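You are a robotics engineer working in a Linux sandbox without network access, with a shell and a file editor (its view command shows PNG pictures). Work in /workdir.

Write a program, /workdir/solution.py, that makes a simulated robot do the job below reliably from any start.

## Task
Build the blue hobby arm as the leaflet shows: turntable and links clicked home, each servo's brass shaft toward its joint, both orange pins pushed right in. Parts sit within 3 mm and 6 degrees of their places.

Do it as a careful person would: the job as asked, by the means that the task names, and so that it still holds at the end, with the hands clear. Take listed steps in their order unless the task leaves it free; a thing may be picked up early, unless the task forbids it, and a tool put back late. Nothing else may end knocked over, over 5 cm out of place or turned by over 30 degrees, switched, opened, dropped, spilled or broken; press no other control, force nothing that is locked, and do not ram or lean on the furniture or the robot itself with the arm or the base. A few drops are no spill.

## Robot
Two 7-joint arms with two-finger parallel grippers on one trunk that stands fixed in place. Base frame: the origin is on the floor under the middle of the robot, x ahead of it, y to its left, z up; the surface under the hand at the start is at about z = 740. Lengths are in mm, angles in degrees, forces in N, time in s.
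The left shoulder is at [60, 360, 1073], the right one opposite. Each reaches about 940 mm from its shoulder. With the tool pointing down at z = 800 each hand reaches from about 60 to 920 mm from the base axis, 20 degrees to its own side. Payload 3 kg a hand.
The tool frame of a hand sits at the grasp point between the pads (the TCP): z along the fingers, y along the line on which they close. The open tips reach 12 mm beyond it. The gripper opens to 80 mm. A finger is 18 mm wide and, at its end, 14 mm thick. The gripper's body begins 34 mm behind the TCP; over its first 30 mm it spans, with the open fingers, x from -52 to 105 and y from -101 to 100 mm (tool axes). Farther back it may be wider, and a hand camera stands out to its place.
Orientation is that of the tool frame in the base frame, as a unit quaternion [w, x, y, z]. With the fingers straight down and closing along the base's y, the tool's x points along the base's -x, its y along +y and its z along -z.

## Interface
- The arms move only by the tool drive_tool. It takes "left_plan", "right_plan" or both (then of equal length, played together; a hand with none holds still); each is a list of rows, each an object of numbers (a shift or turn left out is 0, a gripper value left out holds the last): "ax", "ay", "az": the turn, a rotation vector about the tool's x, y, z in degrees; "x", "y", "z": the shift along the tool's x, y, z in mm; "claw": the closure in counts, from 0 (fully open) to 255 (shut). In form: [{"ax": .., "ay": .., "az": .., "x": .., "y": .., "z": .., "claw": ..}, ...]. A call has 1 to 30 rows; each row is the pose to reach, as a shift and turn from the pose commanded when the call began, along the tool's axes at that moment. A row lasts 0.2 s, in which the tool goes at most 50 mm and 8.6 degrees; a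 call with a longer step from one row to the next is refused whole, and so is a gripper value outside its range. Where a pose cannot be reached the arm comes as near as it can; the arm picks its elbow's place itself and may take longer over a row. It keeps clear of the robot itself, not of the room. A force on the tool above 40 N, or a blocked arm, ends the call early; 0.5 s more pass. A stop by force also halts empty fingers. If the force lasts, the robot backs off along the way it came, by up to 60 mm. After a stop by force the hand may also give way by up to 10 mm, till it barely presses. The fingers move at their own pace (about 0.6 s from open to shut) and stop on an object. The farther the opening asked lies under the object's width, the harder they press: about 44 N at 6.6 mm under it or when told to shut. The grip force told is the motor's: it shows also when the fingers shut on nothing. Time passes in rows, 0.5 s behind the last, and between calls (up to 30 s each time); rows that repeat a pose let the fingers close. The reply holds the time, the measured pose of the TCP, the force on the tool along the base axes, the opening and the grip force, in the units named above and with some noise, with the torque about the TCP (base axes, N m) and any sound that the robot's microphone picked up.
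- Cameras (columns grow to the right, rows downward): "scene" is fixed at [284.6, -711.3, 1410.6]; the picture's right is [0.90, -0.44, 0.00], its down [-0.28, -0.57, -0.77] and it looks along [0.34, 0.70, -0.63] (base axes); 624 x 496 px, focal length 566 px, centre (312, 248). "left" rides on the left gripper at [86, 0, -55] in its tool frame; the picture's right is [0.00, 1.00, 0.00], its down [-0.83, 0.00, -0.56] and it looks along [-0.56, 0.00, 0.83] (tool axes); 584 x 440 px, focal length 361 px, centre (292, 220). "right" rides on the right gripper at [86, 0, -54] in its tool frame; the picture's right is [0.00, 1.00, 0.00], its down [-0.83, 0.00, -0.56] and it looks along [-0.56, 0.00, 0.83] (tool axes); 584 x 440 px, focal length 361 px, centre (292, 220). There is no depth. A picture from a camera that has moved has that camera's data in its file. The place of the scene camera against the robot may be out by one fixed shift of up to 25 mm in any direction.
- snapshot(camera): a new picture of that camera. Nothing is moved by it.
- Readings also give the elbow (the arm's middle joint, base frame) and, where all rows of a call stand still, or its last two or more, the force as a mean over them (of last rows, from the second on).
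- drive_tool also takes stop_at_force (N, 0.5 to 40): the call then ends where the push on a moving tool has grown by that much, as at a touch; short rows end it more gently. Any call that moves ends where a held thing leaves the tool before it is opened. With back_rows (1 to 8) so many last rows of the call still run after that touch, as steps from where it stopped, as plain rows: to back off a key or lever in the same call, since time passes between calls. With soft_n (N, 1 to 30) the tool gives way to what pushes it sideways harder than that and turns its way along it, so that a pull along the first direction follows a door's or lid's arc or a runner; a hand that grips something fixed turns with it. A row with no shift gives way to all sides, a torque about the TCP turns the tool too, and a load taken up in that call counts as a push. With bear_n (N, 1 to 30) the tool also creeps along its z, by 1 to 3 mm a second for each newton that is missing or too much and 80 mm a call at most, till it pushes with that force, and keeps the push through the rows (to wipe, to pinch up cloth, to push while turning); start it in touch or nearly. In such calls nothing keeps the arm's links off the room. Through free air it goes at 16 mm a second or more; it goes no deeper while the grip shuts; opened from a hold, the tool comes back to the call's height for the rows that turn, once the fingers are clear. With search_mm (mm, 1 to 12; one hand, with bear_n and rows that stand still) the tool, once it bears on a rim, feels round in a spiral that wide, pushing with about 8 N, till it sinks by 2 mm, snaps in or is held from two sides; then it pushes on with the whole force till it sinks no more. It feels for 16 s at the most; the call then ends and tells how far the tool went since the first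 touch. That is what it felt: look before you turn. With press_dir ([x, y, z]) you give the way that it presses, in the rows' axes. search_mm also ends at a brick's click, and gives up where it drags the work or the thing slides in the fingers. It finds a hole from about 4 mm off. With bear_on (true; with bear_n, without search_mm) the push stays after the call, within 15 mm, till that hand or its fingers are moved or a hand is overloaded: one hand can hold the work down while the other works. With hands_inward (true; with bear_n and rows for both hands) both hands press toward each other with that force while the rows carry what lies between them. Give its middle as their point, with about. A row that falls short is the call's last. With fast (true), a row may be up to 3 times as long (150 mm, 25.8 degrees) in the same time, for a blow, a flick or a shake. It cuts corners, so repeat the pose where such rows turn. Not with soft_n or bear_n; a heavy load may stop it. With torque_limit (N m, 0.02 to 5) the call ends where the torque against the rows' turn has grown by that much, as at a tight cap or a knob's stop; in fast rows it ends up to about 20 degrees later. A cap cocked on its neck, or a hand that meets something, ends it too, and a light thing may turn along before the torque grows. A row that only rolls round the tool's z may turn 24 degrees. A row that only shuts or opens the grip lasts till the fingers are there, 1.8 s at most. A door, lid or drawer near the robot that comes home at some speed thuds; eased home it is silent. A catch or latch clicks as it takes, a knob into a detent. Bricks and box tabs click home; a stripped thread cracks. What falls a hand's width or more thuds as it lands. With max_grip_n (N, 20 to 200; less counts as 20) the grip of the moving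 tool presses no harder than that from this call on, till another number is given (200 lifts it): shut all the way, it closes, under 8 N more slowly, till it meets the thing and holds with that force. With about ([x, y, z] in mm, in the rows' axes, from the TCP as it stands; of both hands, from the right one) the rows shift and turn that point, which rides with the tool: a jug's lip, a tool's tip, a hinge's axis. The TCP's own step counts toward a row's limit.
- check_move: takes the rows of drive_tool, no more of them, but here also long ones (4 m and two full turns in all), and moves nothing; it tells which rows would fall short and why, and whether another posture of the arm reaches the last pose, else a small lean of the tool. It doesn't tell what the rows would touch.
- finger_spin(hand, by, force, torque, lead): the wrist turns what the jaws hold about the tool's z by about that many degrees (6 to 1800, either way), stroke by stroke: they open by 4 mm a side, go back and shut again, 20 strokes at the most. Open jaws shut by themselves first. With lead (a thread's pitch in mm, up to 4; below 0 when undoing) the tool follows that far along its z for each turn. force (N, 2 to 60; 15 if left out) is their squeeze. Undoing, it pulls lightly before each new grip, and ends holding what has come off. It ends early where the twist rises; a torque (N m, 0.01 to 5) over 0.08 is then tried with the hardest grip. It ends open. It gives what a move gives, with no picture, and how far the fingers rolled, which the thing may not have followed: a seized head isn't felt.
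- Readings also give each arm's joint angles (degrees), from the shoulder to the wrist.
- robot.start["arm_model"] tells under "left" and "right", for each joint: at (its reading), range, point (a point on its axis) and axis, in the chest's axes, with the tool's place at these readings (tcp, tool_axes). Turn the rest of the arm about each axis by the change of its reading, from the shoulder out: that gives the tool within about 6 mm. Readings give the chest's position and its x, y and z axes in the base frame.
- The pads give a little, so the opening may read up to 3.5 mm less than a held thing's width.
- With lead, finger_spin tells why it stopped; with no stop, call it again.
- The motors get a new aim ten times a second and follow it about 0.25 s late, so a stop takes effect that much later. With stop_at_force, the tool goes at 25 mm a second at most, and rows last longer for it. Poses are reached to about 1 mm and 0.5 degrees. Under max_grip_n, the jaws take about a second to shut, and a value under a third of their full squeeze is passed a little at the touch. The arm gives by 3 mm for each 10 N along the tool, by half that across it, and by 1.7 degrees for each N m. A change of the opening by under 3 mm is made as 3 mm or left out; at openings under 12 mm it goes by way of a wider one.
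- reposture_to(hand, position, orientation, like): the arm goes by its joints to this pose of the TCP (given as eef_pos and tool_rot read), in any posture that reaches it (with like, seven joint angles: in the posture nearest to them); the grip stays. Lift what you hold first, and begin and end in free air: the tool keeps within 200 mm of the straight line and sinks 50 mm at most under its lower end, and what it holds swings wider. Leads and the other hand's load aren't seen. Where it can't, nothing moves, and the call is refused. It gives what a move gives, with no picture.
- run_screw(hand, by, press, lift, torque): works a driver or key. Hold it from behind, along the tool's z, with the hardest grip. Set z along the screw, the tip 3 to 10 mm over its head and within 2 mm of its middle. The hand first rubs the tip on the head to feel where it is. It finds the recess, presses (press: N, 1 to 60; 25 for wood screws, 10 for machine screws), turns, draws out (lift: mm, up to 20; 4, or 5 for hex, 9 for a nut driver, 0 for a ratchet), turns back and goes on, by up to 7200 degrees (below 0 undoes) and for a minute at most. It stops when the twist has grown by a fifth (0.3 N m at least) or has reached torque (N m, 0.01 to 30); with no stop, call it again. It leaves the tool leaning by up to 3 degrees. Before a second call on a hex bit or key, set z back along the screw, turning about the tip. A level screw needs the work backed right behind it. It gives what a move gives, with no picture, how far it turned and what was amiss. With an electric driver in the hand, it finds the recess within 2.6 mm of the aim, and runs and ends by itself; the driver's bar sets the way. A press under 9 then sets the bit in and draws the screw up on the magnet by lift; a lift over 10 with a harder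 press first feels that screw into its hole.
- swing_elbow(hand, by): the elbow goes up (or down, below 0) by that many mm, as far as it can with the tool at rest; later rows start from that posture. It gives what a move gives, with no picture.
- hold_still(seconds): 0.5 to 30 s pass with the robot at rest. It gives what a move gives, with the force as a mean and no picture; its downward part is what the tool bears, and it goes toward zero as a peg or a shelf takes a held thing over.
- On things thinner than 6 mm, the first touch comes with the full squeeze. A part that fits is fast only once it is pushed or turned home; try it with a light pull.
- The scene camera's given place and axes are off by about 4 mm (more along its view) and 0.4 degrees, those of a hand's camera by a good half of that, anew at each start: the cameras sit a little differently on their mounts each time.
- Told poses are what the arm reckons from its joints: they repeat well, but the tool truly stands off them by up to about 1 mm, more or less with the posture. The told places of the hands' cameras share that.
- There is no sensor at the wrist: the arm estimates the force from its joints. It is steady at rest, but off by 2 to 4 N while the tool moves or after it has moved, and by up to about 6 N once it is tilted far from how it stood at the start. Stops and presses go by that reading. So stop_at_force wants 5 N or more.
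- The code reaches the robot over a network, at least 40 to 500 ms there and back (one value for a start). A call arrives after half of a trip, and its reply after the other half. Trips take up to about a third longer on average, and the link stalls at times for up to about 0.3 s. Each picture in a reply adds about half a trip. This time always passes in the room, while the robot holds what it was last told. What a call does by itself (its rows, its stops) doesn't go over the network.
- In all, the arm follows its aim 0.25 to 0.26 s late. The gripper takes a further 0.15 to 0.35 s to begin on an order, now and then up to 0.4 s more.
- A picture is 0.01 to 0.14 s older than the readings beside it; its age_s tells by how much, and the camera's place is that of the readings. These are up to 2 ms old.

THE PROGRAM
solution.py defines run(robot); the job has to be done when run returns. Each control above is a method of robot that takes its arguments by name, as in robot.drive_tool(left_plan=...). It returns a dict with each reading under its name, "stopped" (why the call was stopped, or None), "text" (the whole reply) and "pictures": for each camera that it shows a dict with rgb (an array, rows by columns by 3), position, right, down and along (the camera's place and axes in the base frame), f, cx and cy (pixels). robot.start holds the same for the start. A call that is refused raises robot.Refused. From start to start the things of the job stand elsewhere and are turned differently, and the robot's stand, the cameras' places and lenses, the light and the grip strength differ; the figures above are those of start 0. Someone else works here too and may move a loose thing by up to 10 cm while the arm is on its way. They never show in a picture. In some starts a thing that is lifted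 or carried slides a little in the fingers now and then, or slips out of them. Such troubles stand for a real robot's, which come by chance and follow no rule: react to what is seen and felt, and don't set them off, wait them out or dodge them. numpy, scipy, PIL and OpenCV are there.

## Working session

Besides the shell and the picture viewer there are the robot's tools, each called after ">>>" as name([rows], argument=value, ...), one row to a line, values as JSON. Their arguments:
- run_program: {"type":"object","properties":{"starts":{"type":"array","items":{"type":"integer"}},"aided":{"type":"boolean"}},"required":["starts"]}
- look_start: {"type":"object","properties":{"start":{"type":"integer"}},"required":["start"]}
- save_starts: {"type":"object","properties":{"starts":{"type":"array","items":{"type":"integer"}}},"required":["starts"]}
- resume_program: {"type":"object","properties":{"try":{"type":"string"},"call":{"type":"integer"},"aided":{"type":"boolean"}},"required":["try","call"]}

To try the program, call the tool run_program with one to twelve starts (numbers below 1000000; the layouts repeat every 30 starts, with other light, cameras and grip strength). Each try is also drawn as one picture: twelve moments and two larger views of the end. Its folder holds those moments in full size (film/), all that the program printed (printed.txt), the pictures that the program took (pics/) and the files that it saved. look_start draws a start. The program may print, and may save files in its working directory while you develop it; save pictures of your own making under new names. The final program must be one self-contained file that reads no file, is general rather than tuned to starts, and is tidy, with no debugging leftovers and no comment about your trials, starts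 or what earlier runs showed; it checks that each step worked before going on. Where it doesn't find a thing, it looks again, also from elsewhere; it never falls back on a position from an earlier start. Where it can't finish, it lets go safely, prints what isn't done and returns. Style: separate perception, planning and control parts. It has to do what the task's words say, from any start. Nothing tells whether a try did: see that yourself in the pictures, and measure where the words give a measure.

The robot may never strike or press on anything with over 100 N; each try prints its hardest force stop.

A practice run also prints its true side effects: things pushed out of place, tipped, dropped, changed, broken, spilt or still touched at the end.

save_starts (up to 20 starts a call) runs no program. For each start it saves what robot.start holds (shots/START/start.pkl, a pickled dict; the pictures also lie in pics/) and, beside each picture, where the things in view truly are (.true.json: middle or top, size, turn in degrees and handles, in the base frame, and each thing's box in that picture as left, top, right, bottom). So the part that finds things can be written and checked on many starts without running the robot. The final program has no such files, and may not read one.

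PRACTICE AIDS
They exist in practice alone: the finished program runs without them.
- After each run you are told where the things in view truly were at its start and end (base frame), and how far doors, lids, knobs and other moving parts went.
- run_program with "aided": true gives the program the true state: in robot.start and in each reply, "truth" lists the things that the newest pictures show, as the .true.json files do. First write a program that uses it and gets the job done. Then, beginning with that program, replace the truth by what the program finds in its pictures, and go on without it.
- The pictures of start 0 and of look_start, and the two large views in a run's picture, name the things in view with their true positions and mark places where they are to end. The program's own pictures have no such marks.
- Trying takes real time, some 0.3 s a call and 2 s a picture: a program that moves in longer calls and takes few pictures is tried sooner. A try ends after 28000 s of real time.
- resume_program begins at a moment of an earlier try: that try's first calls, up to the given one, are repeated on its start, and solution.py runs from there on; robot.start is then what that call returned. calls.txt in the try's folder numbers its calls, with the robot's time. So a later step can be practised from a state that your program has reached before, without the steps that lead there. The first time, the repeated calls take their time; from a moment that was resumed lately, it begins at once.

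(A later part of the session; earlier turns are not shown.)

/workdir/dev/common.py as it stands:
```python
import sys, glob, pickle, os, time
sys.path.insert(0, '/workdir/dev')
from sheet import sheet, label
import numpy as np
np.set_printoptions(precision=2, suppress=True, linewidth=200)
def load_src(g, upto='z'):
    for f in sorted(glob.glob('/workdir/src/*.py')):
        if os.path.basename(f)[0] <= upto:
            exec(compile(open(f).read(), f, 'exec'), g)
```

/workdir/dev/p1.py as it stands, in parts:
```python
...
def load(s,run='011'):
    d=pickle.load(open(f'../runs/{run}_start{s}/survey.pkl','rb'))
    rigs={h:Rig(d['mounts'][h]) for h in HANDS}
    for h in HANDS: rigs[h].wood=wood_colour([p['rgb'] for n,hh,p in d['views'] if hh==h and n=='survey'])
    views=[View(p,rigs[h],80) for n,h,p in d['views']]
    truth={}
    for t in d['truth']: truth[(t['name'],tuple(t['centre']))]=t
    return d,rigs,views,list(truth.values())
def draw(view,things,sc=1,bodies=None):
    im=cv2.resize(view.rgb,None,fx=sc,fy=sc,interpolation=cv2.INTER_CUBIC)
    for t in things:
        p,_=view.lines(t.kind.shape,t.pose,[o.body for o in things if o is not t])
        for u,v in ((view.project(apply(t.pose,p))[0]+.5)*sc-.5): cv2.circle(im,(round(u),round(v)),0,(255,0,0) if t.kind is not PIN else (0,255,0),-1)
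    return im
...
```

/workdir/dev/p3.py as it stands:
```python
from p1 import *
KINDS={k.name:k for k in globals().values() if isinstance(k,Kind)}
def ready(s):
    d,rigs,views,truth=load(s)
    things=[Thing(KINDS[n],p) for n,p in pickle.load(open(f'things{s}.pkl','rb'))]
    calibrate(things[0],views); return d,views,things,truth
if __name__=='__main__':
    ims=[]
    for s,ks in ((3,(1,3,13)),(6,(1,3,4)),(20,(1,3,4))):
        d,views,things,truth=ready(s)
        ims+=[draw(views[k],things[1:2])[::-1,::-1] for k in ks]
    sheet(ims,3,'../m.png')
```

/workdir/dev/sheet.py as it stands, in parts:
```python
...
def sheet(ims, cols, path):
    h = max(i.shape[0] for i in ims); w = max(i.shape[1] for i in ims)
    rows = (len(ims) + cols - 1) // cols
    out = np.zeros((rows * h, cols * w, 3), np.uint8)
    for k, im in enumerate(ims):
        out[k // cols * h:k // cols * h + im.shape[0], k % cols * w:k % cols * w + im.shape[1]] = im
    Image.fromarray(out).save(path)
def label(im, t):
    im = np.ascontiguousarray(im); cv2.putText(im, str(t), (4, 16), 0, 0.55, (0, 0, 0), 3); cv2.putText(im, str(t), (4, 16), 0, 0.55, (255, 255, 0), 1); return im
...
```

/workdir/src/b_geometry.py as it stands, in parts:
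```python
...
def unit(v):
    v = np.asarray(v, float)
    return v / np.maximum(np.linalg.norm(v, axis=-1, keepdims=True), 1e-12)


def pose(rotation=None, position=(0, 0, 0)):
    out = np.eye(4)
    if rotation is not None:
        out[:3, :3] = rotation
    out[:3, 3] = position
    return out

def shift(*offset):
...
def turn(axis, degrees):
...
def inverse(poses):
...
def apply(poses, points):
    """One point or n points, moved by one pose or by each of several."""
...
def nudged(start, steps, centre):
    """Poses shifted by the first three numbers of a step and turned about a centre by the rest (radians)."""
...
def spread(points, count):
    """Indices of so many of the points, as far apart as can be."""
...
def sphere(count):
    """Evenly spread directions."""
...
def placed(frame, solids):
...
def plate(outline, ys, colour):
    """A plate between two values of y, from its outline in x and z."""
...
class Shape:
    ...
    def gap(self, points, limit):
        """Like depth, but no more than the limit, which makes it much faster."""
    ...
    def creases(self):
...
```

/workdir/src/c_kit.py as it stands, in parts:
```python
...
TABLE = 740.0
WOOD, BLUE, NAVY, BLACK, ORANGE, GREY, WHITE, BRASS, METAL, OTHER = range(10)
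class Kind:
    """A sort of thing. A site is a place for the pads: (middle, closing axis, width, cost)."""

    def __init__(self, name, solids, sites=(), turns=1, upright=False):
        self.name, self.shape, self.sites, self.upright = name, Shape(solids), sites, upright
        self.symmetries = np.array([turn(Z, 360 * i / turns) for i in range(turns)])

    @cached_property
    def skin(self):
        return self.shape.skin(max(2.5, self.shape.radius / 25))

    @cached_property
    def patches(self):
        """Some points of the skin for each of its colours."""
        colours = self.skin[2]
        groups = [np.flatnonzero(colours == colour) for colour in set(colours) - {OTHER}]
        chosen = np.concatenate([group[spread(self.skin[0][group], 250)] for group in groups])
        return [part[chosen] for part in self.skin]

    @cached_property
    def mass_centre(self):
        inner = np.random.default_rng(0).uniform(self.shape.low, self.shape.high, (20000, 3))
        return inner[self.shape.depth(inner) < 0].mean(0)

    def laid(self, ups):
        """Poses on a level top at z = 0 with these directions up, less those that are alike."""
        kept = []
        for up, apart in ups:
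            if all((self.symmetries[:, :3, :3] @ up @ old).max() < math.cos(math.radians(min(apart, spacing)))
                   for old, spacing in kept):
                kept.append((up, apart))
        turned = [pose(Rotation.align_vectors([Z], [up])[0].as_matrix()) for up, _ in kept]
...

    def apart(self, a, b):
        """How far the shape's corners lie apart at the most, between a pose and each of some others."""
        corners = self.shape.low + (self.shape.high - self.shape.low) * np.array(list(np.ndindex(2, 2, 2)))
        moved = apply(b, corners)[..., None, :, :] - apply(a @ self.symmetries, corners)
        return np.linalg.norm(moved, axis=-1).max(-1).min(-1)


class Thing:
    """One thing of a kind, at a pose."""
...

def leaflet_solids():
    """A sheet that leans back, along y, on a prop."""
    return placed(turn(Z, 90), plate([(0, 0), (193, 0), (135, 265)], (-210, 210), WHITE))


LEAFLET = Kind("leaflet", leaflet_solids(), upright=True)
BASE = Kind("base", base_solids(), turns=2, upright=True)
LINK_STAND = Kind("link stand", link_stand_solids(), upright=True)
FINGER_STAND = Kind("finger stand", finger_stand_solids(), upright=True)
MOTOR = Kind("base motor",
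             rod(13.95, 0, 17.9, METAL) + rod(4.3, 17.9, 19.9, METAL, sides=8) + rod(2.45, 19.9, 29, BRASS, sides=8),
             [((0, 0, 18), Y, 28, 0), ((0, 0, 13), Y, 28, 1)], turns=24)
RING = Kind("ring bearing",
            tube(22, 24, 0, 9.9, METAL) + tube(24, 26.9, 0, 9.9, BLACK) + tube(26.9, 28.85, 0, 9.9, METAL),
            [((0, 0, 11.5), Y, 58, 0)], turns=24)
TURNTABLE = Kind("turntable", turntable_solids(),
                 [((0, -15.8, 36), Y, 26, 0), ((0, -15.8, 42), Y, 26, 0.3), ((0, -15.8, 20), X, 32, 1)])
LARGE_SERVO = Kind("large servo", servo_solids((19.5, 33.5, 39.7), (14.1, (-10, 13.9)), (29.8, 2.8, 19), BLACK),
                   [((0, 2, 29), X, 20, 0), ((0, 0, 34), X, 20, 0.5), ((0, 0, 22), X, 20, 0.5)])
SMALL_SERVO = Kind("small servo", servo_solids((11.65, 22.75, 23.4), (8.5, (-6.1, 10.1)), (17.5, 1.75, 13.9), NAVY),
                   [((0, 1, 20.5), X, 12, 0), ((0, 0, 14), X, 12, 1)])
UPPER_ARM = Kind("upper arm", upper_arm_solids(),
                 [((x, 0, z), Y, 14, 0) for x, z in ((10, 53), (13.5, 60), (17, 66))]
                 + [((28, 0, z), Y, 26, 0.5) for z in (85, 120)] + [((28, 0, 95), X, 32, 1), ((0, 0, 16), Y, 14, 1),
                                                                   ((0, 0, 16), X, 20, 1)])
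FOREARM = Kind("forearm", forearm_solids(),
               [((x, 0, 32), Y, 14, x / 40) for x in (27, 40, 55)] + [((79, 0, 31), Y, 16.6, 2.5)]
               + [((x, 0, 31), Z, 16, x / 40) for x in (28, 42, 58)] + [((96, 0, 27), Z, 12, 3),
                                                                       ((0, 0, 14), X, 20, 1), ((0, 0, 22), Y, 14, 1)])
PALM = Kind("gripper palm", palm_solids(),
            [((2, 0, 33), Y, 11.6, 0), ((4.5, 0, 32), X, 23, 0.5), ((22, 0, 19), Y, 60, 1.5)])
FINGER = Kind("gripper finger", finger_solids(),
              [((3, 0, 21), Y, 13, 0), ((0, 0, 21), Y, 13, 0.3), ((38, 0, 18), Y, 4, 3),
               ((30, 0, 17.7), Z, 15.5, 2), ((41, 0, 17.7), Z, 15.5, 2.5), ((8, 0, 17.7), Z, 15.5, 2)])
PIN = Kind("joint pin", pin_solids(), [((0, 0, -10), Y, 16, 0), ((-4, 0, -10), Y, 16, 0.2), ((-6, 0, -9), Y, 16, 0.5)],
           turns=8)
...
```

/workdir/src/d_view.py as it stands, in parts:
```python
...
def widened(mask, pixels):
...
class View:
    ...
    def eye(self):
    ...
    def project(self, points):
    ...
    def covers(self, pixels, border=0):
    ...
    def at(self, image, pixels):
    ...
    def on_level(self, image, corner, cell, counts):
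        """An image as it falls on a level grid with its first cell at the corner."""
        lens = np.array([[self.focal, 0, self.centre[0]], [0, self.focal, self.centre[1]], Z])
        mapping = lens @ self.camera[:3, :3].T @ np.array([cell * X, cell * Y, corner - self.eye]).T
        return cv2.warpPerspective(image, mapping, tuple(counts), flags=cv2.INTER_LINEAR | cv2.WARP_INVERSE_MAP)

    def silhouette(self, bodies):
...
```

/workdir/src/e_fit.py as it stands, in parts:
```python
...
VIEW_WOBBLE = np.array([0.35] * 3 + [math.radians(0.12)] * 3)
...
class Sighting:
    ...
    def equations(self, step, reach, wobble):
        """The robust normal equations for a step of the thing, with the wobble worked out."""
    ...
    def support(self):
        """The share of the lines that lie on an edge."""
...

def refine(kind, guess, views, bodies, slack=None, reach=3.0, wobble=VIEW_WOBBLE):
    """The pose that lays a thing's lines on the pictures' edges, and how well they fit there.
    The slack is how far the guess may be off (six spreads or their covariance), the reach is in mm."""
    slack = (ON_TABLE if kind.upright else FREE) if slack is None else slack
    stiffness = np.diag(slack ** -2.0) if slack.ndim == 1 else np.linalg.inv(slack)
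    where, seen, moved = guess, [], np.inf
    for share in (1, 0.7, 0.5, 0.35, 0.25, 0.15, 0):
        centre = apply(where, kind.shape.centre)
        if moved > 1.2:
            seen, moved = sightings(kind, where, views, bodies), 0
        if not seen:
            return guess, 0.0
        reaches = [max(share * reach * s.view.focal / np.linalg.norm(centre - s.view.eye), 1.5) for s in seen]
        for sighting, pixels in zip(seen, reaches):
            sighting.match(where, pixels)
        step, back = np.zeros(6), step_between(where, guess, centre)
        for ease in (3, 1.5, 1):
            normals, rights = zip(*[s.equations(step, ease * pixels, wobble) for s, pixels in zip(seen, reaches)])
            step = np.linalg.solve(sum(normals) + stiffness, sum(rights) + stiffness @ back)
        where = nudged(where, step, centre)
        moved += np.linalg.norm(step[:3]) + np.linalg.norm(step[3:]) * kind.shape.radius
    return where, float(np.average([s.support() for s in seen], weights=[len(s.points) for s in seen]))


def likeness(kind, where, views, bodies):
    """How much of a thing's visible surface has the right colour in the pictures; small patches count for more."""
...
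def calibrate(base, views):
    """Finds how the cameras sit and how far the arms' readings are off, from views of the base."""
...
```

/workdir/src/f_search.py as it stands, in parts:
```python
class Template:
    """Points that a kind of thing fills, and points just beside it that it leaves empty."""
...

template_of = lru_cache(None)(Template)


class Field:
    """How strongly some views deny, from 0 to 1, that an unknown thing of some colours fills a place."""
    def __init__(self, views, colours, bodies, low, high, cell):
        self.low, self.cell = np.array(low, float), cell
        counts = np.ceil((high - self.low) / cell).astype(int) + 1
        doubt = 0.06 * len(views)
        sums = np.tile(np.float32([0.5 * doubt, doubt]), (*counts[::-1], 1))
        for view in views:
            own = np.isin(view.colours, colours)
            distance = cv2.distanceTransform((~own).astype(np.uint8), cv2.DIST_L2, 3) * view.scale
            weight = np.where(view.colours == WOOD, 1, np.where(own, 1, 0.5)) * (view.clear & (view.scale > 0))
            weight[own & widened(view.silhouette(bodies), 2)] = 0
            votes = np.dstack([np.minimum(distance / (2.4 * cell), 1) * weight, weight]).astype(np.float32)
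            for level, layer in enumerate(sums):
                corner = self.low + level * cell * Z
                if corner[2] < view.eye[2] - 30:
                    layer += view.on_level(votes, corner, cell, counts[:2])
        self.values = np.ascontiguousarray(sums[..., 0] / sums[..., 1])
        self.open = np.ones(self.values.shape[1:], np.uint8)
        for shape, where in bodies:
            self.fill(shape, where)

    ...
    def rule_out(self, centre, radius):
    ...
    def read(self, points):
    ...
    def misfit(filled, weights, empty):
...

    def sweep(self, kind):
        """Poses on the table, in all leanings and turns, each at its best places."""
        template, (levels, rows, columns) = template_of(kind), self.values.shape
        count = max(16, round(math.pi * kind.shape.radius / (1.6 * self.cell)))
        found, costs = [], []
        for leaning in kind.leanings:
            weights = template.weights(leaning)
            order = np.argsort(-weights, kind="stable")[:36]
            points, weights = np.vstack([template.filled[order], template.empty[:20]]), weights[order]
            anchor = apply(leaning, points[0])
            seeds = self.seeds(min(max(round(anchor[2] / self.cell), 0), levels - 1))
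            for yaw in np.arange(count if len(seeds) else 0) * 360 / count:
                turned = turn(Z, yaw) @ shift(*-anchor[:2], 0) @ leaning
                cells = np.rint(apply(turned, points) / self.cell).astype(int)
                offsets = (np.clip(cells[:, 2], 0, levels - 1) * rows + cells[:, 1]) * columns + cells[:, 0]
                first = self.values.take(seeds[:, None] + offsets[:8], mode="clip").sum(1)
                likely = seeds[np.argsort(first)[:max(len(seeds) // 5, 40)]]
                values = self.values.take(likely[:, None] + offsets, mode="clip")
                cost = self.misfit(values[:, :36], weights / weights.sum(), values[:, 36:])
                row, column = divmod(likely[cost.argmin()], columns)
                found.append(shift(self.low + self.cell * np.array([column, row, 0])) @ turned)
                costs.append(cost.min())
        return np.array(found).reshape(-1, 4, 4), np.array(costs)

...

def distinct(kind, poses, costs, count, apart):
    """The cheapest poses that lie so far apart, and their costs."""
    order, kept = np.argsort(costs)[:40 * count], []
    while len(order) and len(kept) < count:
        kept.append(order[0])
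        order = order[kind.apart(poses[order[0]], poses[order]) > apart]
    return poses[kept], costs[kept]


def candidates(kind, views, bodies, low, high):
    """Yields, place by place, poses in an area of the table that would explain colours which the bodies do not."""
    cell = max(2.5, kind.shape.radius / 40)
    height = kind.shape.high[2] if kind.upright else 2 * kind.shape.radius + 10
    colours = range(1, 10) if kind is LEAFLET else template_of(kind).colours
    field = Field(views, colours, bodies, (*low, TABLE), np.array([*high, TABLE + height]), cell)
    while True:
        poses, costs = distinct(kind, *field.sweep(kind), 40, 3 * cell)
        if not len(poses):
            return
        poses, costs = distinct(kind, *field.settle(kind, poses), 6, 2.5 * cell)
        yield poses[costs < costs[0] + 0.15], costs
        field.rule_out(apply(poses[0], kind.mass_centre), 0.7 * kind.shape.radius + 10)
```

View /workdir/m.png

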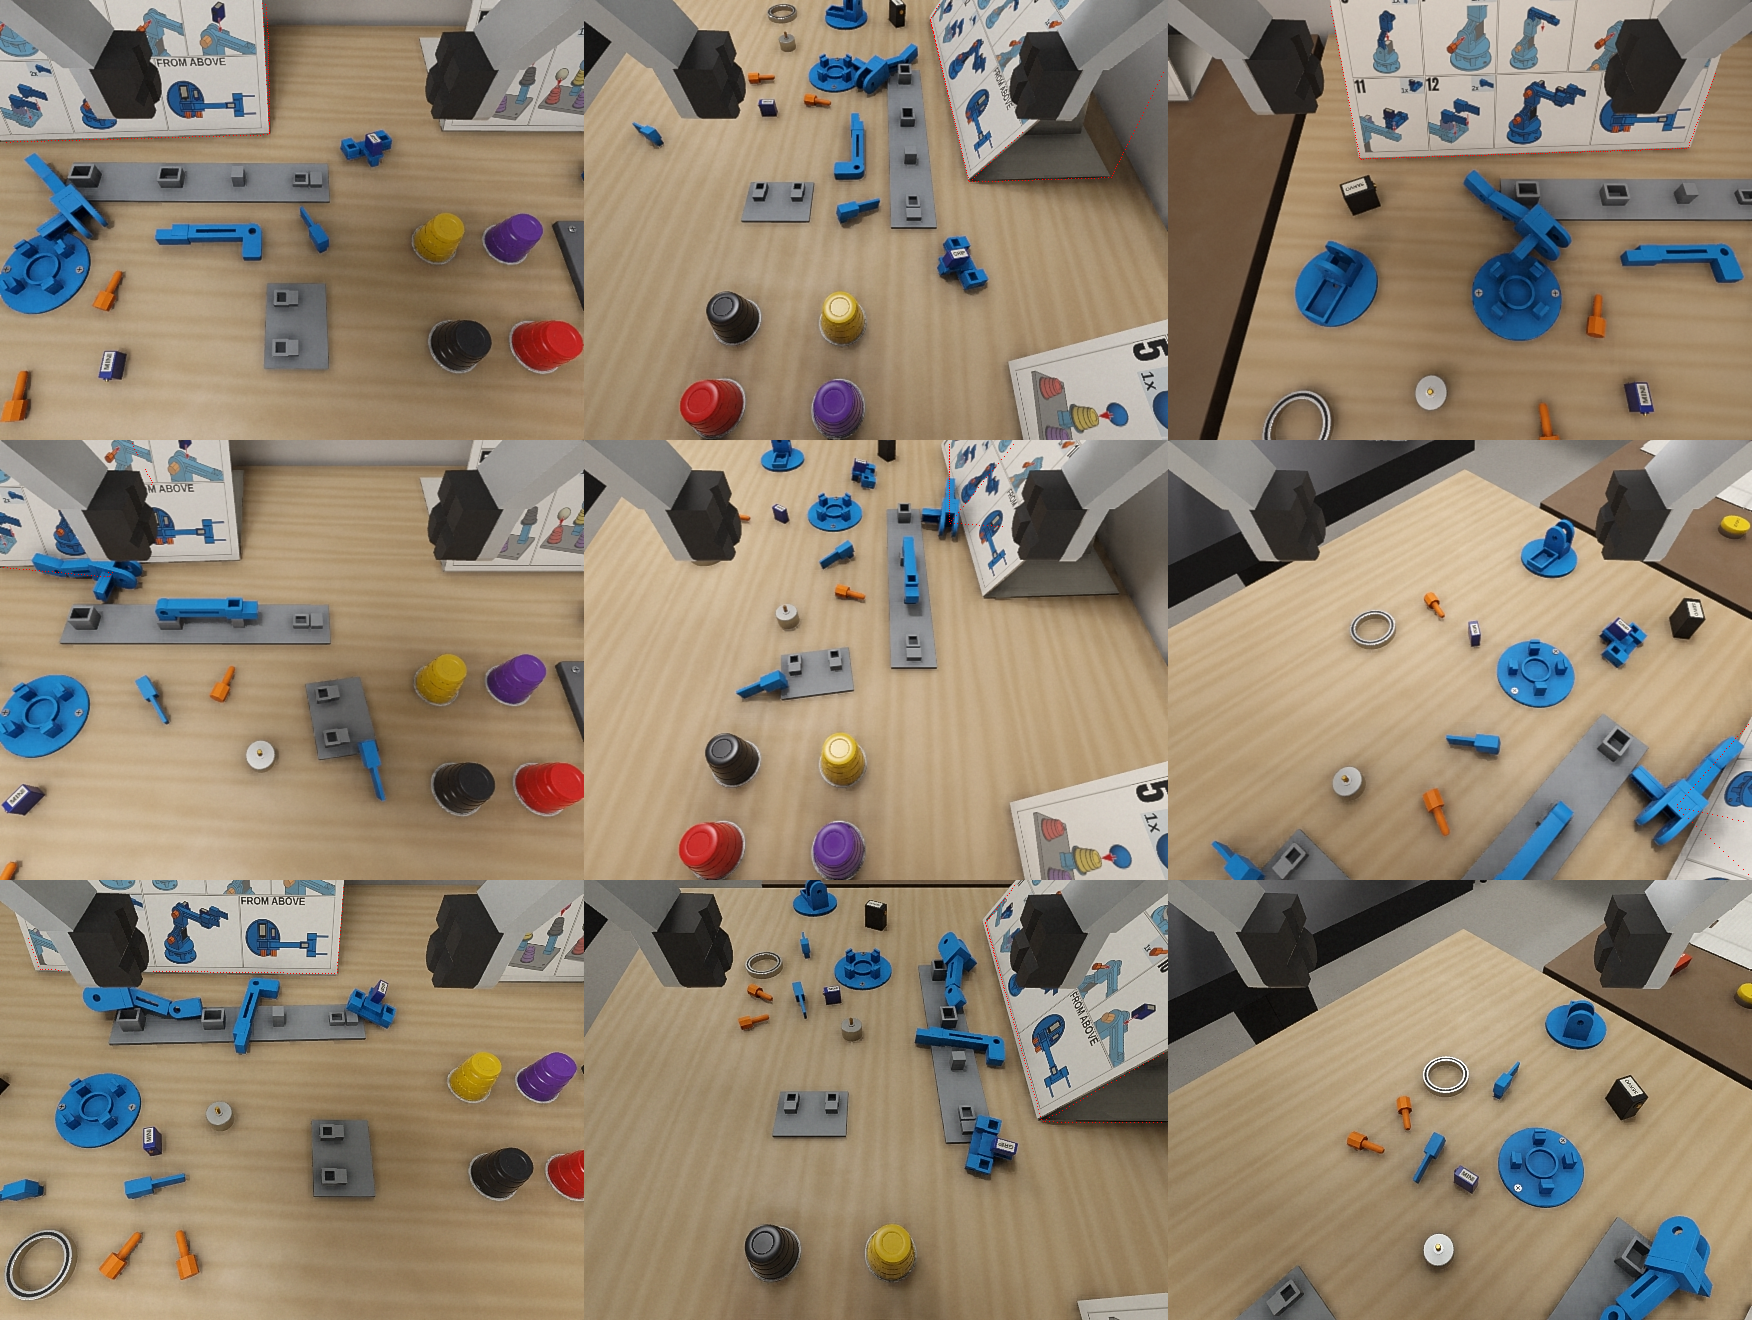

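```bash
cd /workdir && python - <<'E'
s=open('src/c_kit.py').read()
a=s.index('def leaflet_solids'); b=s.index('LEAFLET = ')
s=s[:a]+'''def leaflet_solids():
    """A sheet that leans back, toward +y, over its foot plate."""
    wedge = plate([(0, 0), (193, 0), (135, 265)], (-210, 210), WHITE)[0]
    (foot, back, top), (far_foot, far_back, far_top) = wedge.bottom, wedge.top
    wedge.lines = [np.array([back, foot, top, far_top, far_foot, far_back]), np.array([foot, far_foot])]
    return placed(turn(Z, 90), [wedge])


'''+s[b:]
a=s.index('    @cached_property\n    def rests'); b=s.index('    def apart')
s=s[:a]+'''    @cached_property
    def rests(self):
        """The poses in which it lies still on a level top, and first the one in which it is used."""
        centre, ups = self.mass_centre, [(Z, 6)]
        faces = np.unique(ConvexHull(self.shape.corners).equations.round(3), axis=0)
        for face in faces[np.argsort(-(faces[:, :3] @ centre + faces[:, 3]))]:
            foot = centre - face[:3] * (face[:3] @ centre + face[3])
            if (faces[:, :3] @ foot + faces[:, 3]).max() < 0.02 and not self.upright:
                ups.append((unit(-face[:3]), 14))
        return self.laid(ups)

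    @cached_property
    def leanings(self):
        """Poses in which it may lean on something."""
        return self.laid([(up, 9) for up in sphere(60 + round(1.5 * self.shape.radius))])

'''+s[b:]
open('src/c_kit.py','w').write(s)

s=open('src/f_search.py').read()
s=s.replace('''template_of = lru_cache(None)(Template)
''','''class LeafletTemplate(Template):
    """A leaflet shows best by its foot and its sides, against the bare table."""

    def __init__(self, kind):
        super().__init__(kind)
        foot, sides = np.linspace(-200, 200, 25), [(side, z) for side in (-1, 1) for z in (10, 40, 70, 100, 130)]
        filled = np.array([(0, 36, 70)] + [(x, 8, 8) for x in foot] + [(x, 36, 70) for x in foot[::2]]
                          + [(side * 202, z / 2 + 2, z) for side, z in sides])
        empty = np.array([(x, -10, 0) for x in foot] + [(side * 222, z / 2, z - 10) for side, z in sides])
        self.filled, self.empty = filled[spread(filled, 48)], empty[spread(empty, 35)]
        self.normals, self.mirrors = np.zeros((48, 3)), np.zeros(48, bool)


@lru_cache(None)
def template_of(kind):
    return LeafletTemplate(kind) if kind is LEAFLET else Template(kind)
''')
a=s.index('    def sweep'); b=s.index('def distinct')
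s=s[:a]+'''    def sweep(self, kind, leanings):
        """Poses on the table in these leanings and in all turns, each at its best place, and their costs."""
        template, (levels, rows, columns) = template_of(kind), self.values.shape
        count = max(16, round(math.pi * kind.shape.radius / (1.3 * self.cell)))
        yaws = np.arange(count) * 360 / count
        turns = np.array([turn(Z, yaw) for yaw in (yaws[np.abs(yaws - 270) < 40] if kind is LEAFLET else yaws)])
        found, costs, seeds = [], [], lru_cache(None)(self.seeds)
        for leaning in leanings:
            weights = template.weights(leaning)
            order = np.argsort(-weights, kind="stable")[:36]
            points, weights = np.vstack([template.filled[order], template.empty[:24]]), weights[order]
            anchor = apply(leaning, points[0])
            starts = seeds(min(max(round(anchor[2] / self.cell), 0), levels - 1))
            for turned in turns @ shift(*-anchor[:2], 0) @ leaning if len(starts) else ():
                cells = np.rint(apply(turned, points) / self.cell).astype(int)
                offsets = (np.clip(cells[:, 2], 0, levels - 1) * rows + cells[:, 1]) * columns + cells[:, 0]
                first = self.values.take(starts[:, None] + offsets[:10], mode="clip").sum(1)
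                likely = starts[np.argsort(first)[:max(len(starts) // 4, 60)]]
                values = self.values.take(likely[:, None] + offsets, mode="clip")
                cost = self.misfit(values[:, :36], weights / weights.sum(), values[:, 36:])
                row, column = divmod(likely[cost.argmin()], columns)
                found.append(shift(self.low + self.cell * np.array([column, row, 0])) @ turned)
                costs.append(cost.min())
        return np.array(found).reshape(-1, 4, 4), np.array(costs)

    def settle(self, kind, poses, level):
        """Lets poses slide and turn, on the level or freely, to where they cost least."""
        template, everyone = template_of(kind), np.arange(len(poses))
        axes = np.diag([1, 1, 1] + [1.4 / kind.shape.radius] * 3)[[0, 1, 5] if level else range(6)]
        for size in np.geomspace(1.6 * self.cell, 0.2 * self.cell, 10):
            steps = size * np.vstack([np.zeros(6), axes, -axes])
            centres = apply(poses, kind.shape.centre)
            tries = nudged(poses[:, None], steps, centres[:, None])
            costs = self.cost(template, tries)
            gains = np.maximum(costs[:, :1] - costs, 0)
            joint = nudged(poses, gains / (gains.max(1, keepdims=True) + 1e-9) @ steps, centres)
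            tries = np.concatenate([tries, joint[:, None]], 1)
            costs = np.column_stack([costs, self.cost(template, joint)])
            poses = tries[everyone, costs.argmin(1)]
        return poses, costs.min(1)

    def candidates(self, kind, resting):
        """The likeliest poses of a thing that rests on the table or on a plate, or else that leans on something."""
        leanings = kind.leanings if not resting else kind.rests if kind.upright else np.vstack(
            [kind.rests, shift(0, 0, 5) @ kind.rests])
        poses, costs = distinct(kind, *self.sweep(kind, leanings), 40, 2 * self.cell)
        if len(poses):
            poses, costs = distinct(kind, *self.settle(kind, poses, resting), 10 if resting else 20, 2.5 * self.cell)
        return poses[costs < costs.min(initial=1) + 0.12]


'''+s[b:]
a=s.index('def candidates(kind, views')
s=s[:a]+'''class Match:
    """A pose of a thing, refined in some views, and how well it explains them."""

    def __init__(self, kind, guess, views, bodies, **how):
        self.pose, self.support, lines = refine(kind, guess, views, bodies, **how)
        self.likeness = likeness(kind, self.pose, views, bodies)
        self.merit = (self.support - 0.3) * (self.likeness + 0.2) * math.sqrt(lines)

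    @property
    def is_sound(self):
        return self.support > 0.45 and self.likeness > 0.35


def is_possible(kind, where, bodies):
    """Whether a thing there would be on or near the table, and not inside another."""
    points = apply(where, kind.skin[0])
    deepest = min([shape.gap(apply(inverse(place), points), 0).min() for shape, place in bodies], default=0)
    return TABLE - 3.5 < points[:, 2].min() < TABLE + 45 and deepest > -3.5


def best_views(views, point, count):
    """So many of the views that show a point: near ones, from different sides."""
    views = [view for view in views for pixel in [view.project(point[None])[0]]
             if view.covers(pixel, 8)[0] and view.at(view.clear, pixel)[0]]
    ways = np.array([view.eye - point for view in views]).reshape(-1, 3)
    worth, chosen = np.linalg.norm(ways, axis=1) ** -0.5, []
    while len(chosen) < min(count, len(views)):
        chosen.append(worth.argmax())
        worth = worth * np.minimum(1.2 * np.linalg.norm(unit(ways) - unit(ways[chosen[-1]]), axis=1) + 0.05, 1)
        worth[chosen] = -1
    return [views[i] for i in chosen]


def locate(kind, views, bodies, low, high, good):
    """The pose in an area of the table at which a thing best explains what the known bodies do not, or None.
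    The search ends early when the thing's lines have a good support."""
    cell = max(2.5, kind.shape.radius / 40)
    height = min(kind.shape.high[2], 140) if kind.upright else 2 * kind.shape.radius + 10
    field = Field(views, template_of(kind).colours, bodies, (*low, TABLE), np.array([*high, TABLE + height]), cell)
    matches, reach = [], 2 + kind.shape.radius / 40
    for resting in (True, True, True) if kind.upright else (True, False) * 3:
        guesses = field.candidates(kind, resting)
        if not len(guesses):
            continue
        rough = [refine(kind, guess, best_views(views, apply(guess, kind.mass_centre), 5), bodies, reach=reach,
                        shares=(1, 0.5, 0.2)) for guess in guesses]
        rough = [(where, (0.3 - support) * math.sqrt(lines)) for where, support, lines in rough
                 if is_possible(kind, where, bodies)]
        for where in distinct(kind, *map(np.array, zip(*rough)), 3, 2)[0] if rough else ():
            match = Match(kind, where, views, bodies, reach=reach)
            if match.is_sound and is_possible(kind, match.pose, bodies):
                matches.append(match)
        if matches and max(matches, key=lambda match: match.merit).support > good:
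            break
        if kind.upright or not resting:
            field.rule_out(apply(guesses[0], template_of(kind).filled[0]), 0.7 * kind.shape.radius + 10)
    return max(matches, key=lambda match: match.merit, default=None)
'''
open('src/f_search.py','w').write(s)
s=open('src/e_fit.py').read()
s=s.replace("reach=3.0, wobble=VIEW_WOBBLE):","reach=3.0, wobble=VIEW_WOBBLE,\n           shares=(1, 0.7, 0.5, 0.35, 0.2, 0)):")
s=s.replace("    for share in (1, 0.7, 0.5, 0.35, 0.25, 0.15, 0):","    for share in shares:")
s=s.replace("return guess, 0.0\n","return guess, 0.0, 0\n")
s=s.replace("    return where, float(np.average([s.support() for s in seen], weights=[len(s.points) for s in seen]))","    counts = [len(sighting.points) for sighting in seen]\n    return where, float(np.average([sighting.support() for sighting in seen], weights=counts)), sum(counts)")
s=s.replace('and how well they fit there.','the share of them that fits, and their count.')
open('src/e_fit.py','w').write(s)
E
cat > dev/p2.py <<'E'
from p1 import *
for s in map(int,sys.argv[1:]):
    d,rigs,views,truth=load(s,'010' if s==2 else '011'); T0=time.time()
    f=Field(views,[BLUE],[],(300,-500,740),np.array([950,400,770]),2.5)
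    base=Thing(BASE,pose(turn(Z,-90)[:3,:3],f.candidates(BASE,True)[0][:3,3])); seen=calibrate(base,views); ref=np.mean([x.support() for x in seen])
    things=[base]; line=f'{s} ref {ref:.2f}:'
    for kind in (LEAFLET,LEAFLET,TURNTABLE,LINK_STAND,FINGER_STAND,UPPER_ARM,FOREARM,PALM,FINGER,FINGER,LARGE_SERVO,SMALL_SERVO,RING,MOTOR,PIN,PIN):
        t0=time.time(); bodies=[t.body for t in things]
        c=base.centre[:2]; area=(c+(100,-950),c+(420,350)) if kind is LEAFLET else (c-(400,480),c+(300,290))
        m=locate(kind,views,bodies,*area,0.78*ref)
        if m is None: line+=f' [{kind.name} MISSING {time.time()-t0:.0f}s]'; continue
        t=Thing(kind,m.pose); things.append(t)
        tr=[np.array(x['centre']) for x in truth if x['name'].startswith(kind.name)]
        err=min([np.linalg.norm(t.centre-c) for c in tr]) if tr else 0
        line+=f' {kind.name[:2]}{kind.name[-2:]} {100*m.support:.0f}/{100*m.likeness:.0f}'+(f' ERR{err:.0f}' if err>2.6 else '')+(f' {time.time()-t0:.0f}s' if time.time()-t0>4 else '')+(f'{(t.pose[:2,3]-c).round()}' if kind is LEAFLET else '')
    print(line,f'total {time.time()-T0:.0f}s',flush=True)
    pickle.dump([(t.kind.name,t.pose) for t in things],open(f'things{s}.pkl','wb'))
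E
cd dev; export OMP_NUM_THREADS=1 OPENBLAS_NUM_THREADS=1; (python p2.py 0 3 6 9 12 2 > o1.txt 2>&1 & python p2.py 15 20 25 29 19 > o2.txt 2>&1; wait; cat o1.txt o2.txt)
```

```text
0 ref 0.77: leet 63/84[213. -40.] [leaflet MISSING 1s] tule 80/96 4s lind 60/82 5s find 76/96 uprm 78/95 7s form 74/93 6s grlm 63/71 4s grer 77/87 grer 79/87 lavo 75/81 smvo 70/68 ring 78/56 5s baor 64/87 join 72/95 join 68/94 total 60s
3 ref 0.78: leet 70/81[186. -25.] [leaflet MISSING 2s] tule 82/96 5s lind 62/89 find 78/97 uprm 78/97 7s form 83/91 6s grlm 64/68 4s grer 81/88 grer 79/90 lavo 75/87 smvo 68/63 ring 83/51 baor 62/91 4s join 70/95 join 68/96 total 56s
6 ref 0.80: leet 59/75[211.  16.] [leaflet MISSING 2s] tule 84/97 5s lind 61/83 6s find 73/92 uprm 78/97 5s form 79/99 5s grlm 72/73 5s grer 83/94 grer 78/92 lavo 73/85 smvo 69/61 ring 81/57 baor 67/88 join 73/95 join 71/92 total 56s
9 ref 0.79: leet 65/86[ 210. -109.] [leaflet MISSING 2s] tule 80/97 6s lind 67/89 find 78/97 uprm 80/97 form 81/94 grlm 69/70 grer 81/92 grer 81/89 lavo 77/81 smvo 72/72 ring 79/52 baor 66/91 join 73/93 join 65/91 total 37s
12 ref 0.77: leet 55/84[207. -44.] [leaflet MISSING 1s] tule 79/95 lind 67/87 find 78/97 uprm 76/96 form 73/93 grlm 70/69 grer 78/88 grer 76/88 lavo 77/80 smvo 70/59 ring 78/52 baor 65/89 join 70/93 join 72/94 total 30s
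2 ref 0.82: leet 72/77[204. -39.] [leaflet MISSING 0s] tule 84/97 lind 66/97 find 79/97 uprm 79/98 form 80/98 grlm 71/73 grer 84/91 grer 81/94 lavo 77/82 smvo 66/62 ring 84/67 baor 75/90 join 74/97 join 76/94 total 25s
15 ref 0.76: leet 63/83[200. -72.] [leaflet MISSING 1s] tule 80/94 5s lind 68/96 find 73/97 uprm 78/95 4s form 78/92 grlm 66/70 4s grer 71/97 grer 74/92 lavo 68/83 smvo 69/72 ring 80/52 baor 64/92 join 71/93 join 68/93 total 47s
20 ref 0.77: leet 66/84[218. -70.] [leaflet MISSING 2s] tule 78/96 5s lind 60/79 6s find 76/96 uprm 76/98 9s form 76/93 4s grlm 64/73 4s grer 81/89 grer 80/90 lavo 72/83 smvo 68/74 ring 78/55 baor 66/89 join 71/92 join 67/92 total 58s
25 ref 0.79: leet 67/78[207. -75.] leet 66/88[ 199. -674.] tule 81/96 lind 60/77 find 78/97 uprm 77/97 6s form 78/99 5s grlm 72/70 5s grer 84/91 grer 78/88 lavo 72/81 smvo 73/75 ring 82/56 baor 68/92 join 72/94 join 66/93 total 55s
29 ref 0.72: leet 69/84[208. -26.] [leaflet MISSING 2s] tule 76/97 5s lind 63/86 find 74/97 uprm 76/97 7s form 78/95 5s grlm 68/67 grer 76/89 grer 73/84 lavo 73/83 smvo 71/73 ring 77/52 baor 71/93 join 72/93 join 70/94 total 42s
19 ref 0.71: leet 59/83[200. -45.] leet 57/76[ 201. -677.] tule 78/95 lind 61/87 find 68/96 uprm 70/95 form 70/93 grlm 58/67 grer 63/97 grer 66/82 lavo 63/80 smvo 67/73 ring 70/51 baor 57/90 join 63/93 join 60/90 total 31s
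```

```bash
cd /workdir && sed -i 's/filled = np.array(\[(0, 36, 70)\]/filled = np.array([(-170, 36, 70)]/' src/f_search.py && cd dev && export OMP_NUM_THREADS=1 OPENBLAS_NUM_THREADS=1; python -m cProfile -o prof.out p2.py 0 && python -c "
import pstats; pstats.Stats('prof.out').sort_stats('tottime').print_stats(14)" | tail -22 | cut -c1-150
```

```text
0 ref 0.77: leet 63/84[213. -40.] [leaflet MISSING 1s] tule 80/96 lind 60/82 find 76/96 uprm 78/95 4s form 74/93 grlm 63/71 grer 77/87 grer 79/87 lavo 75/81 smvo 70/68 ring 78/56 baor 64/87 join 72/95 join 68/94 total 36s
         11976868 function calls (11959904 primitive calls) in 36.941 seconds

   Ordered by: internal time
   List reduced from 2585 to 14 due to restriction <14>

   ncalls  tottime  percall  cumtime  percall filename:lineno(function)
    10560   14.713    0.001   14.713    0.001 {warpPerspective}
    22467    1.945    0.000    1.945    0.000 {method 'reduceat' of 'numpy.ufunc' objects}
   254970    1.684    0.000    1.684    0.000 {method 'reduce' of 'numpy.ufunc' objects}
       17    1.485    0.087   19.648    1.156 /workdir/src/f_search.py:49(__init__)
     6842    0.953    0.000    3.098    0.000 /workdir/src/d_view.py:158(edges_near)
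    10896    0.798    0.000    2.270    0.000 /workdir/src/b_geometry.py:217(hits)
   155362    0.768    0.000    0.980    0.000 /workdir/src/b_geometry.py:38(apply)
    20526    0.724    0.000    0.724    0.000 {remap}
     5064    0.597    0.000    6.685    0.001 /workdir/src/d_view.py:126(shows)
      840    0.555    0.001    0.555    0.001 {built-in method scipy.ndimage._nd_image.geometric_transform}
    20526    0.525    0.000    0.916    0.000 /workdir/src/e_fit.py:28(equations)
```

```bash
cd /workdir && python - <<'E'
s=open('src/f_search.py').read()
a=s.index('        doubt = 0.06'); b=s.index('        self.open =')
s=s[:a]+'''        sums = np.zeros((*counts[::-1], 2), np.uint16)
        for view in views:
            own = np.isin(view.colours, colours)
            distance = cv2.distanceTransform((~own).astype(np.uint8), cv2.DIST_L2, 3) * view.scale
            weight = np.where(own | (view.colours == WOOD), 100, 50) * (view.clear & (view.scale > 0))
            weight[own & widened(view.silhouette(bodies), 2)] = 0
            votes = np.dstack([np.minimum(distance / (2.4 * cell), 1) * weight, weight]).astype(np.uint16)
            for level, layer in enumerate(sums):
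                corner = self.low + level * cell * Z
                if corner[2] < view.eye[2] - 30:
                    layer += view.on_level(votes, corner, cell, counts[:2])
        doubt = np.float32(6 * min(len(views), 12))
        self.values = (sums[..., 0] + doubt / 2) / (sums[..., 1] + doubt)
'''+s[b:]
open('src/f_search.py','w').write(s)
s=open('src/d_view.py').read()
s=s.replace("flags=cv2.INTER_LINEAR | cv2.WARP_INVERSE_MAP","flags=cv2.INTER_NEAREST | cv2.WARP_INVERSE_MAP")
open('src/d_view.py','w').write(s)
E
cd dev; cat > p4.py <<'E'
from p3 import *
ims=[]
for s in (0,9,29):
    d,views,things,truth=ready(s); c=things[0].centre[:2]
    bodies=[t.body for t in things[:2]]
    f=Field(views,template_of(LEAFLET).colours,bodies,(*(c+(100,-950)),740),np.array([*(c+(420,350)),880]),LEAFLET.shape.radius/40)
    G=f.candidates(LEAFLET,True)
    T=pose(turn(Z,-90)[:3,:3],(*(c+(200,-675)),740))
    print([(g[:2,3]-c).round() for g in G],f.cost(template_of(LEAFLET),G),f.cost(template_of(LEAFLET),T[None]))
    m=Match(LEAFLET,T,views,bodies,reach=8); print(m.support,m.likeness,m.pose[:2,3]-c)
    ims+=[draw(views[k],[Thing(LEAFLET,m.pose)])[::-1,::-1] for k in (0,1,3)]
sheet([cv2.resize(i,None,fx=.7,fy=.7,interpolation=cv2.INTER_AREA) for i in ims],3,'../m.png')
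E
python p4.py
```

```text
[array([ 192., -120.]), array([ 171., -659.]), array([ 198., -645.]), array([ 199., -709.]), array([ 163., -659.]), array([ 209., -653.]), array([ 164., -617.]), array([ 159., -620.]), array([ 181., -606.]), array([ 449., -623.])] [0.35 0.39 0.39 0.4  0.41 0.44 0.45 0.45 0.46 0.46] [0.37]
0.6487477891685974 0.8447152165045058 [ 200.89 -674.39]
[array([ 193., -649.]), array([ 197., -642.]), array([ 189., -655.]), array([ 188., -653.]), array([ 330., -613.]), array([ 323., -635.]), array([ 314., -644.]), array([ 167., -637.]), array([ 316., -637.]), array([ 144., -621.])] [0.38 0.39 0.39 0.42 0.44 0.46 0.46 0.46 0.46 0.47] [0.42]
0.5728702895139736 0.9600806173131922 [ 201.45 -676.87]
[array([191., -35.])] [0.33] [0.45]
0.7894493581047523 0.9999148359788095 [ 202.51 -678.32]
```

View /workdir/m.png

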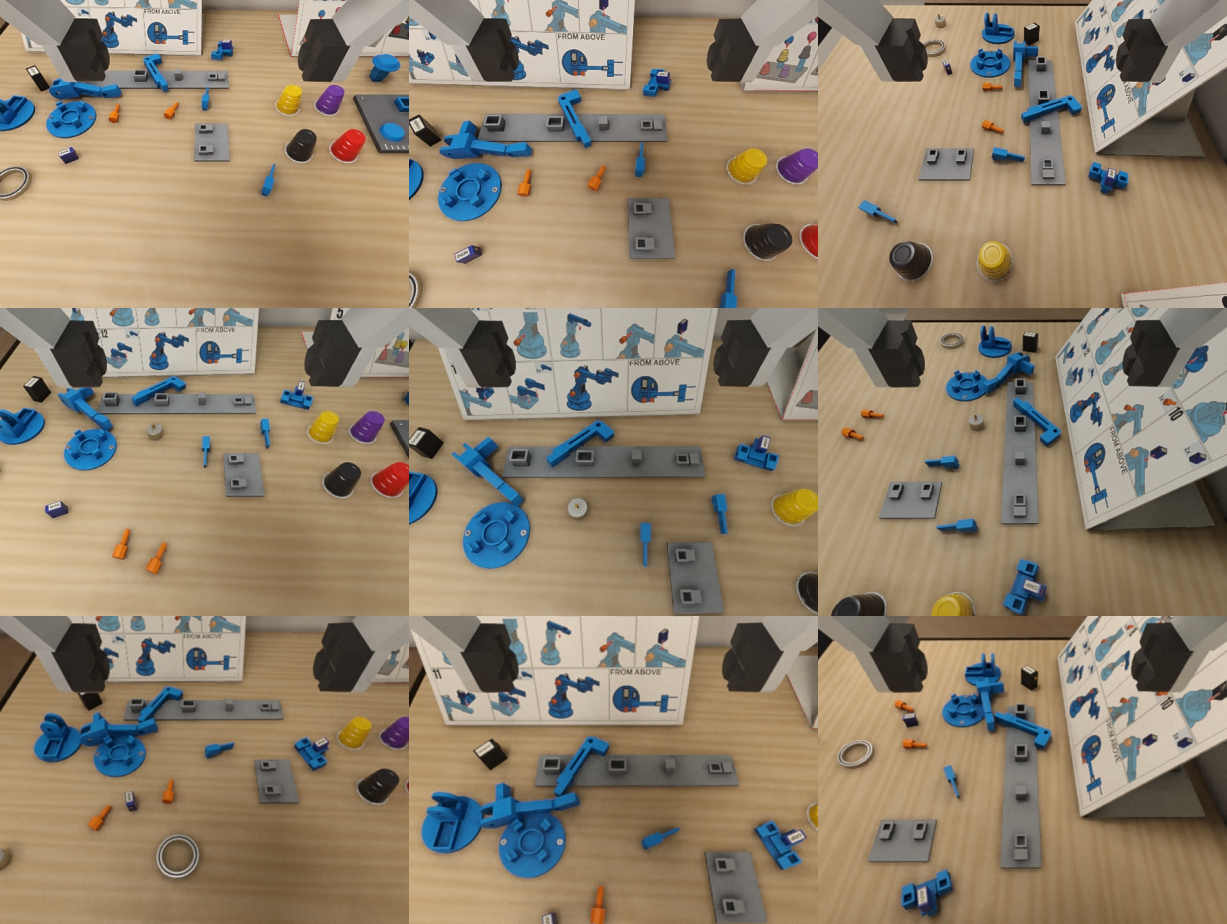

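```bash
cd /workdir && cat >> src/f_search.py <<'E'


class Clutter:
    """Whatever else stands on an area of the table, as the distance from it of each cell of a grid."""

    CELL, HEIGHT = 3.0, 190

    def __init__(self, views, bodies, low, high):
        self.low = np.array([*low, TABLE], np.float32)
        field = Field(views, range(1, 10), bodies, self.low, np.array([*high, TABLE + 120]), self.CELL)
        heights = np.logical_and.accumulate(field.values[2:] < 0.22).sum(0).astype(np.uint8)
        heights = cv2.morphologyEx(heights, cv2.MORPH_OPEN, np.ones((3, 3), np.uint8))
        self.heights = np.where(heights > 1, heights + 2, 0)
        empty = np.arange(round(self.HEIGHT / self.CELL))[:, None, None] >= self.heights
        distance = np.full(empty.shape, np.inf) if empty.all() else ndimage.distance_transform_edt(empty)
        self.distance = ((distance - 0.5) * self.CELL).astype(np.float32).T

    def gap(self, points):
        cells = np.rint((points - self.low) / self.CELL)
        inside = np.clip(cells, 0, np.array(self.distance.shape, np.float32) - 1)
        beyond = np.abs(cells - inside).max(-1) * self.CELL
        return np.hypot(self.distance[tuple(np.moveaxis(inside.astype(np.int32), -1, 0))] + 1.5, beyond) - 1.5
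E
cd dev; cat > p5.py <<'E'
from p3 import *
ims=[]
for s in (0,9,29,19,15,6):
    d,views,things,truth=ready(s); c=things[0].centre[:2]
    if sum(t.kind is LEAFLET for t in things)<2: things.append(Thing(LEAFLET,pose(turn(Z,-90)[:3,:3],(*(c+(200,-675)),740))))
    t0=time.time(); cl=Clutter(views,[t.body for t in things],c-(420,720),c+(320,300)); print(time.time()-t0)
    im=cv2.applyColorMap(np.clip(cl.heights*3*2.2,0,255).astype(np.uint8),cv2.COLORMAP_TURBO)[...,::-1].copy()
    for t in things:
        for p in ((apply(t.pose,t.kind.shape.creases[0])-cl.low)/3)[:,:2]:
            if 0<=p[0]<im.shape[1]-1 and 0<=p[1]<im.shape[0]-1: im[round(p[1]),round(p[0])]=255
    ims.append(label(cv2.resize(im.transpose(1,0,2)[::-1,::-1],None,fx=1.7,fy=1.7,interpolation=0),s))
sheet(ims,3,'../m.png')
E
python p5.py
```

```text
1.5752952098846436
1.4291749000549316
1.6309552192687988
1.571192741394043
1.6407191753387451
1.742844820022583
```

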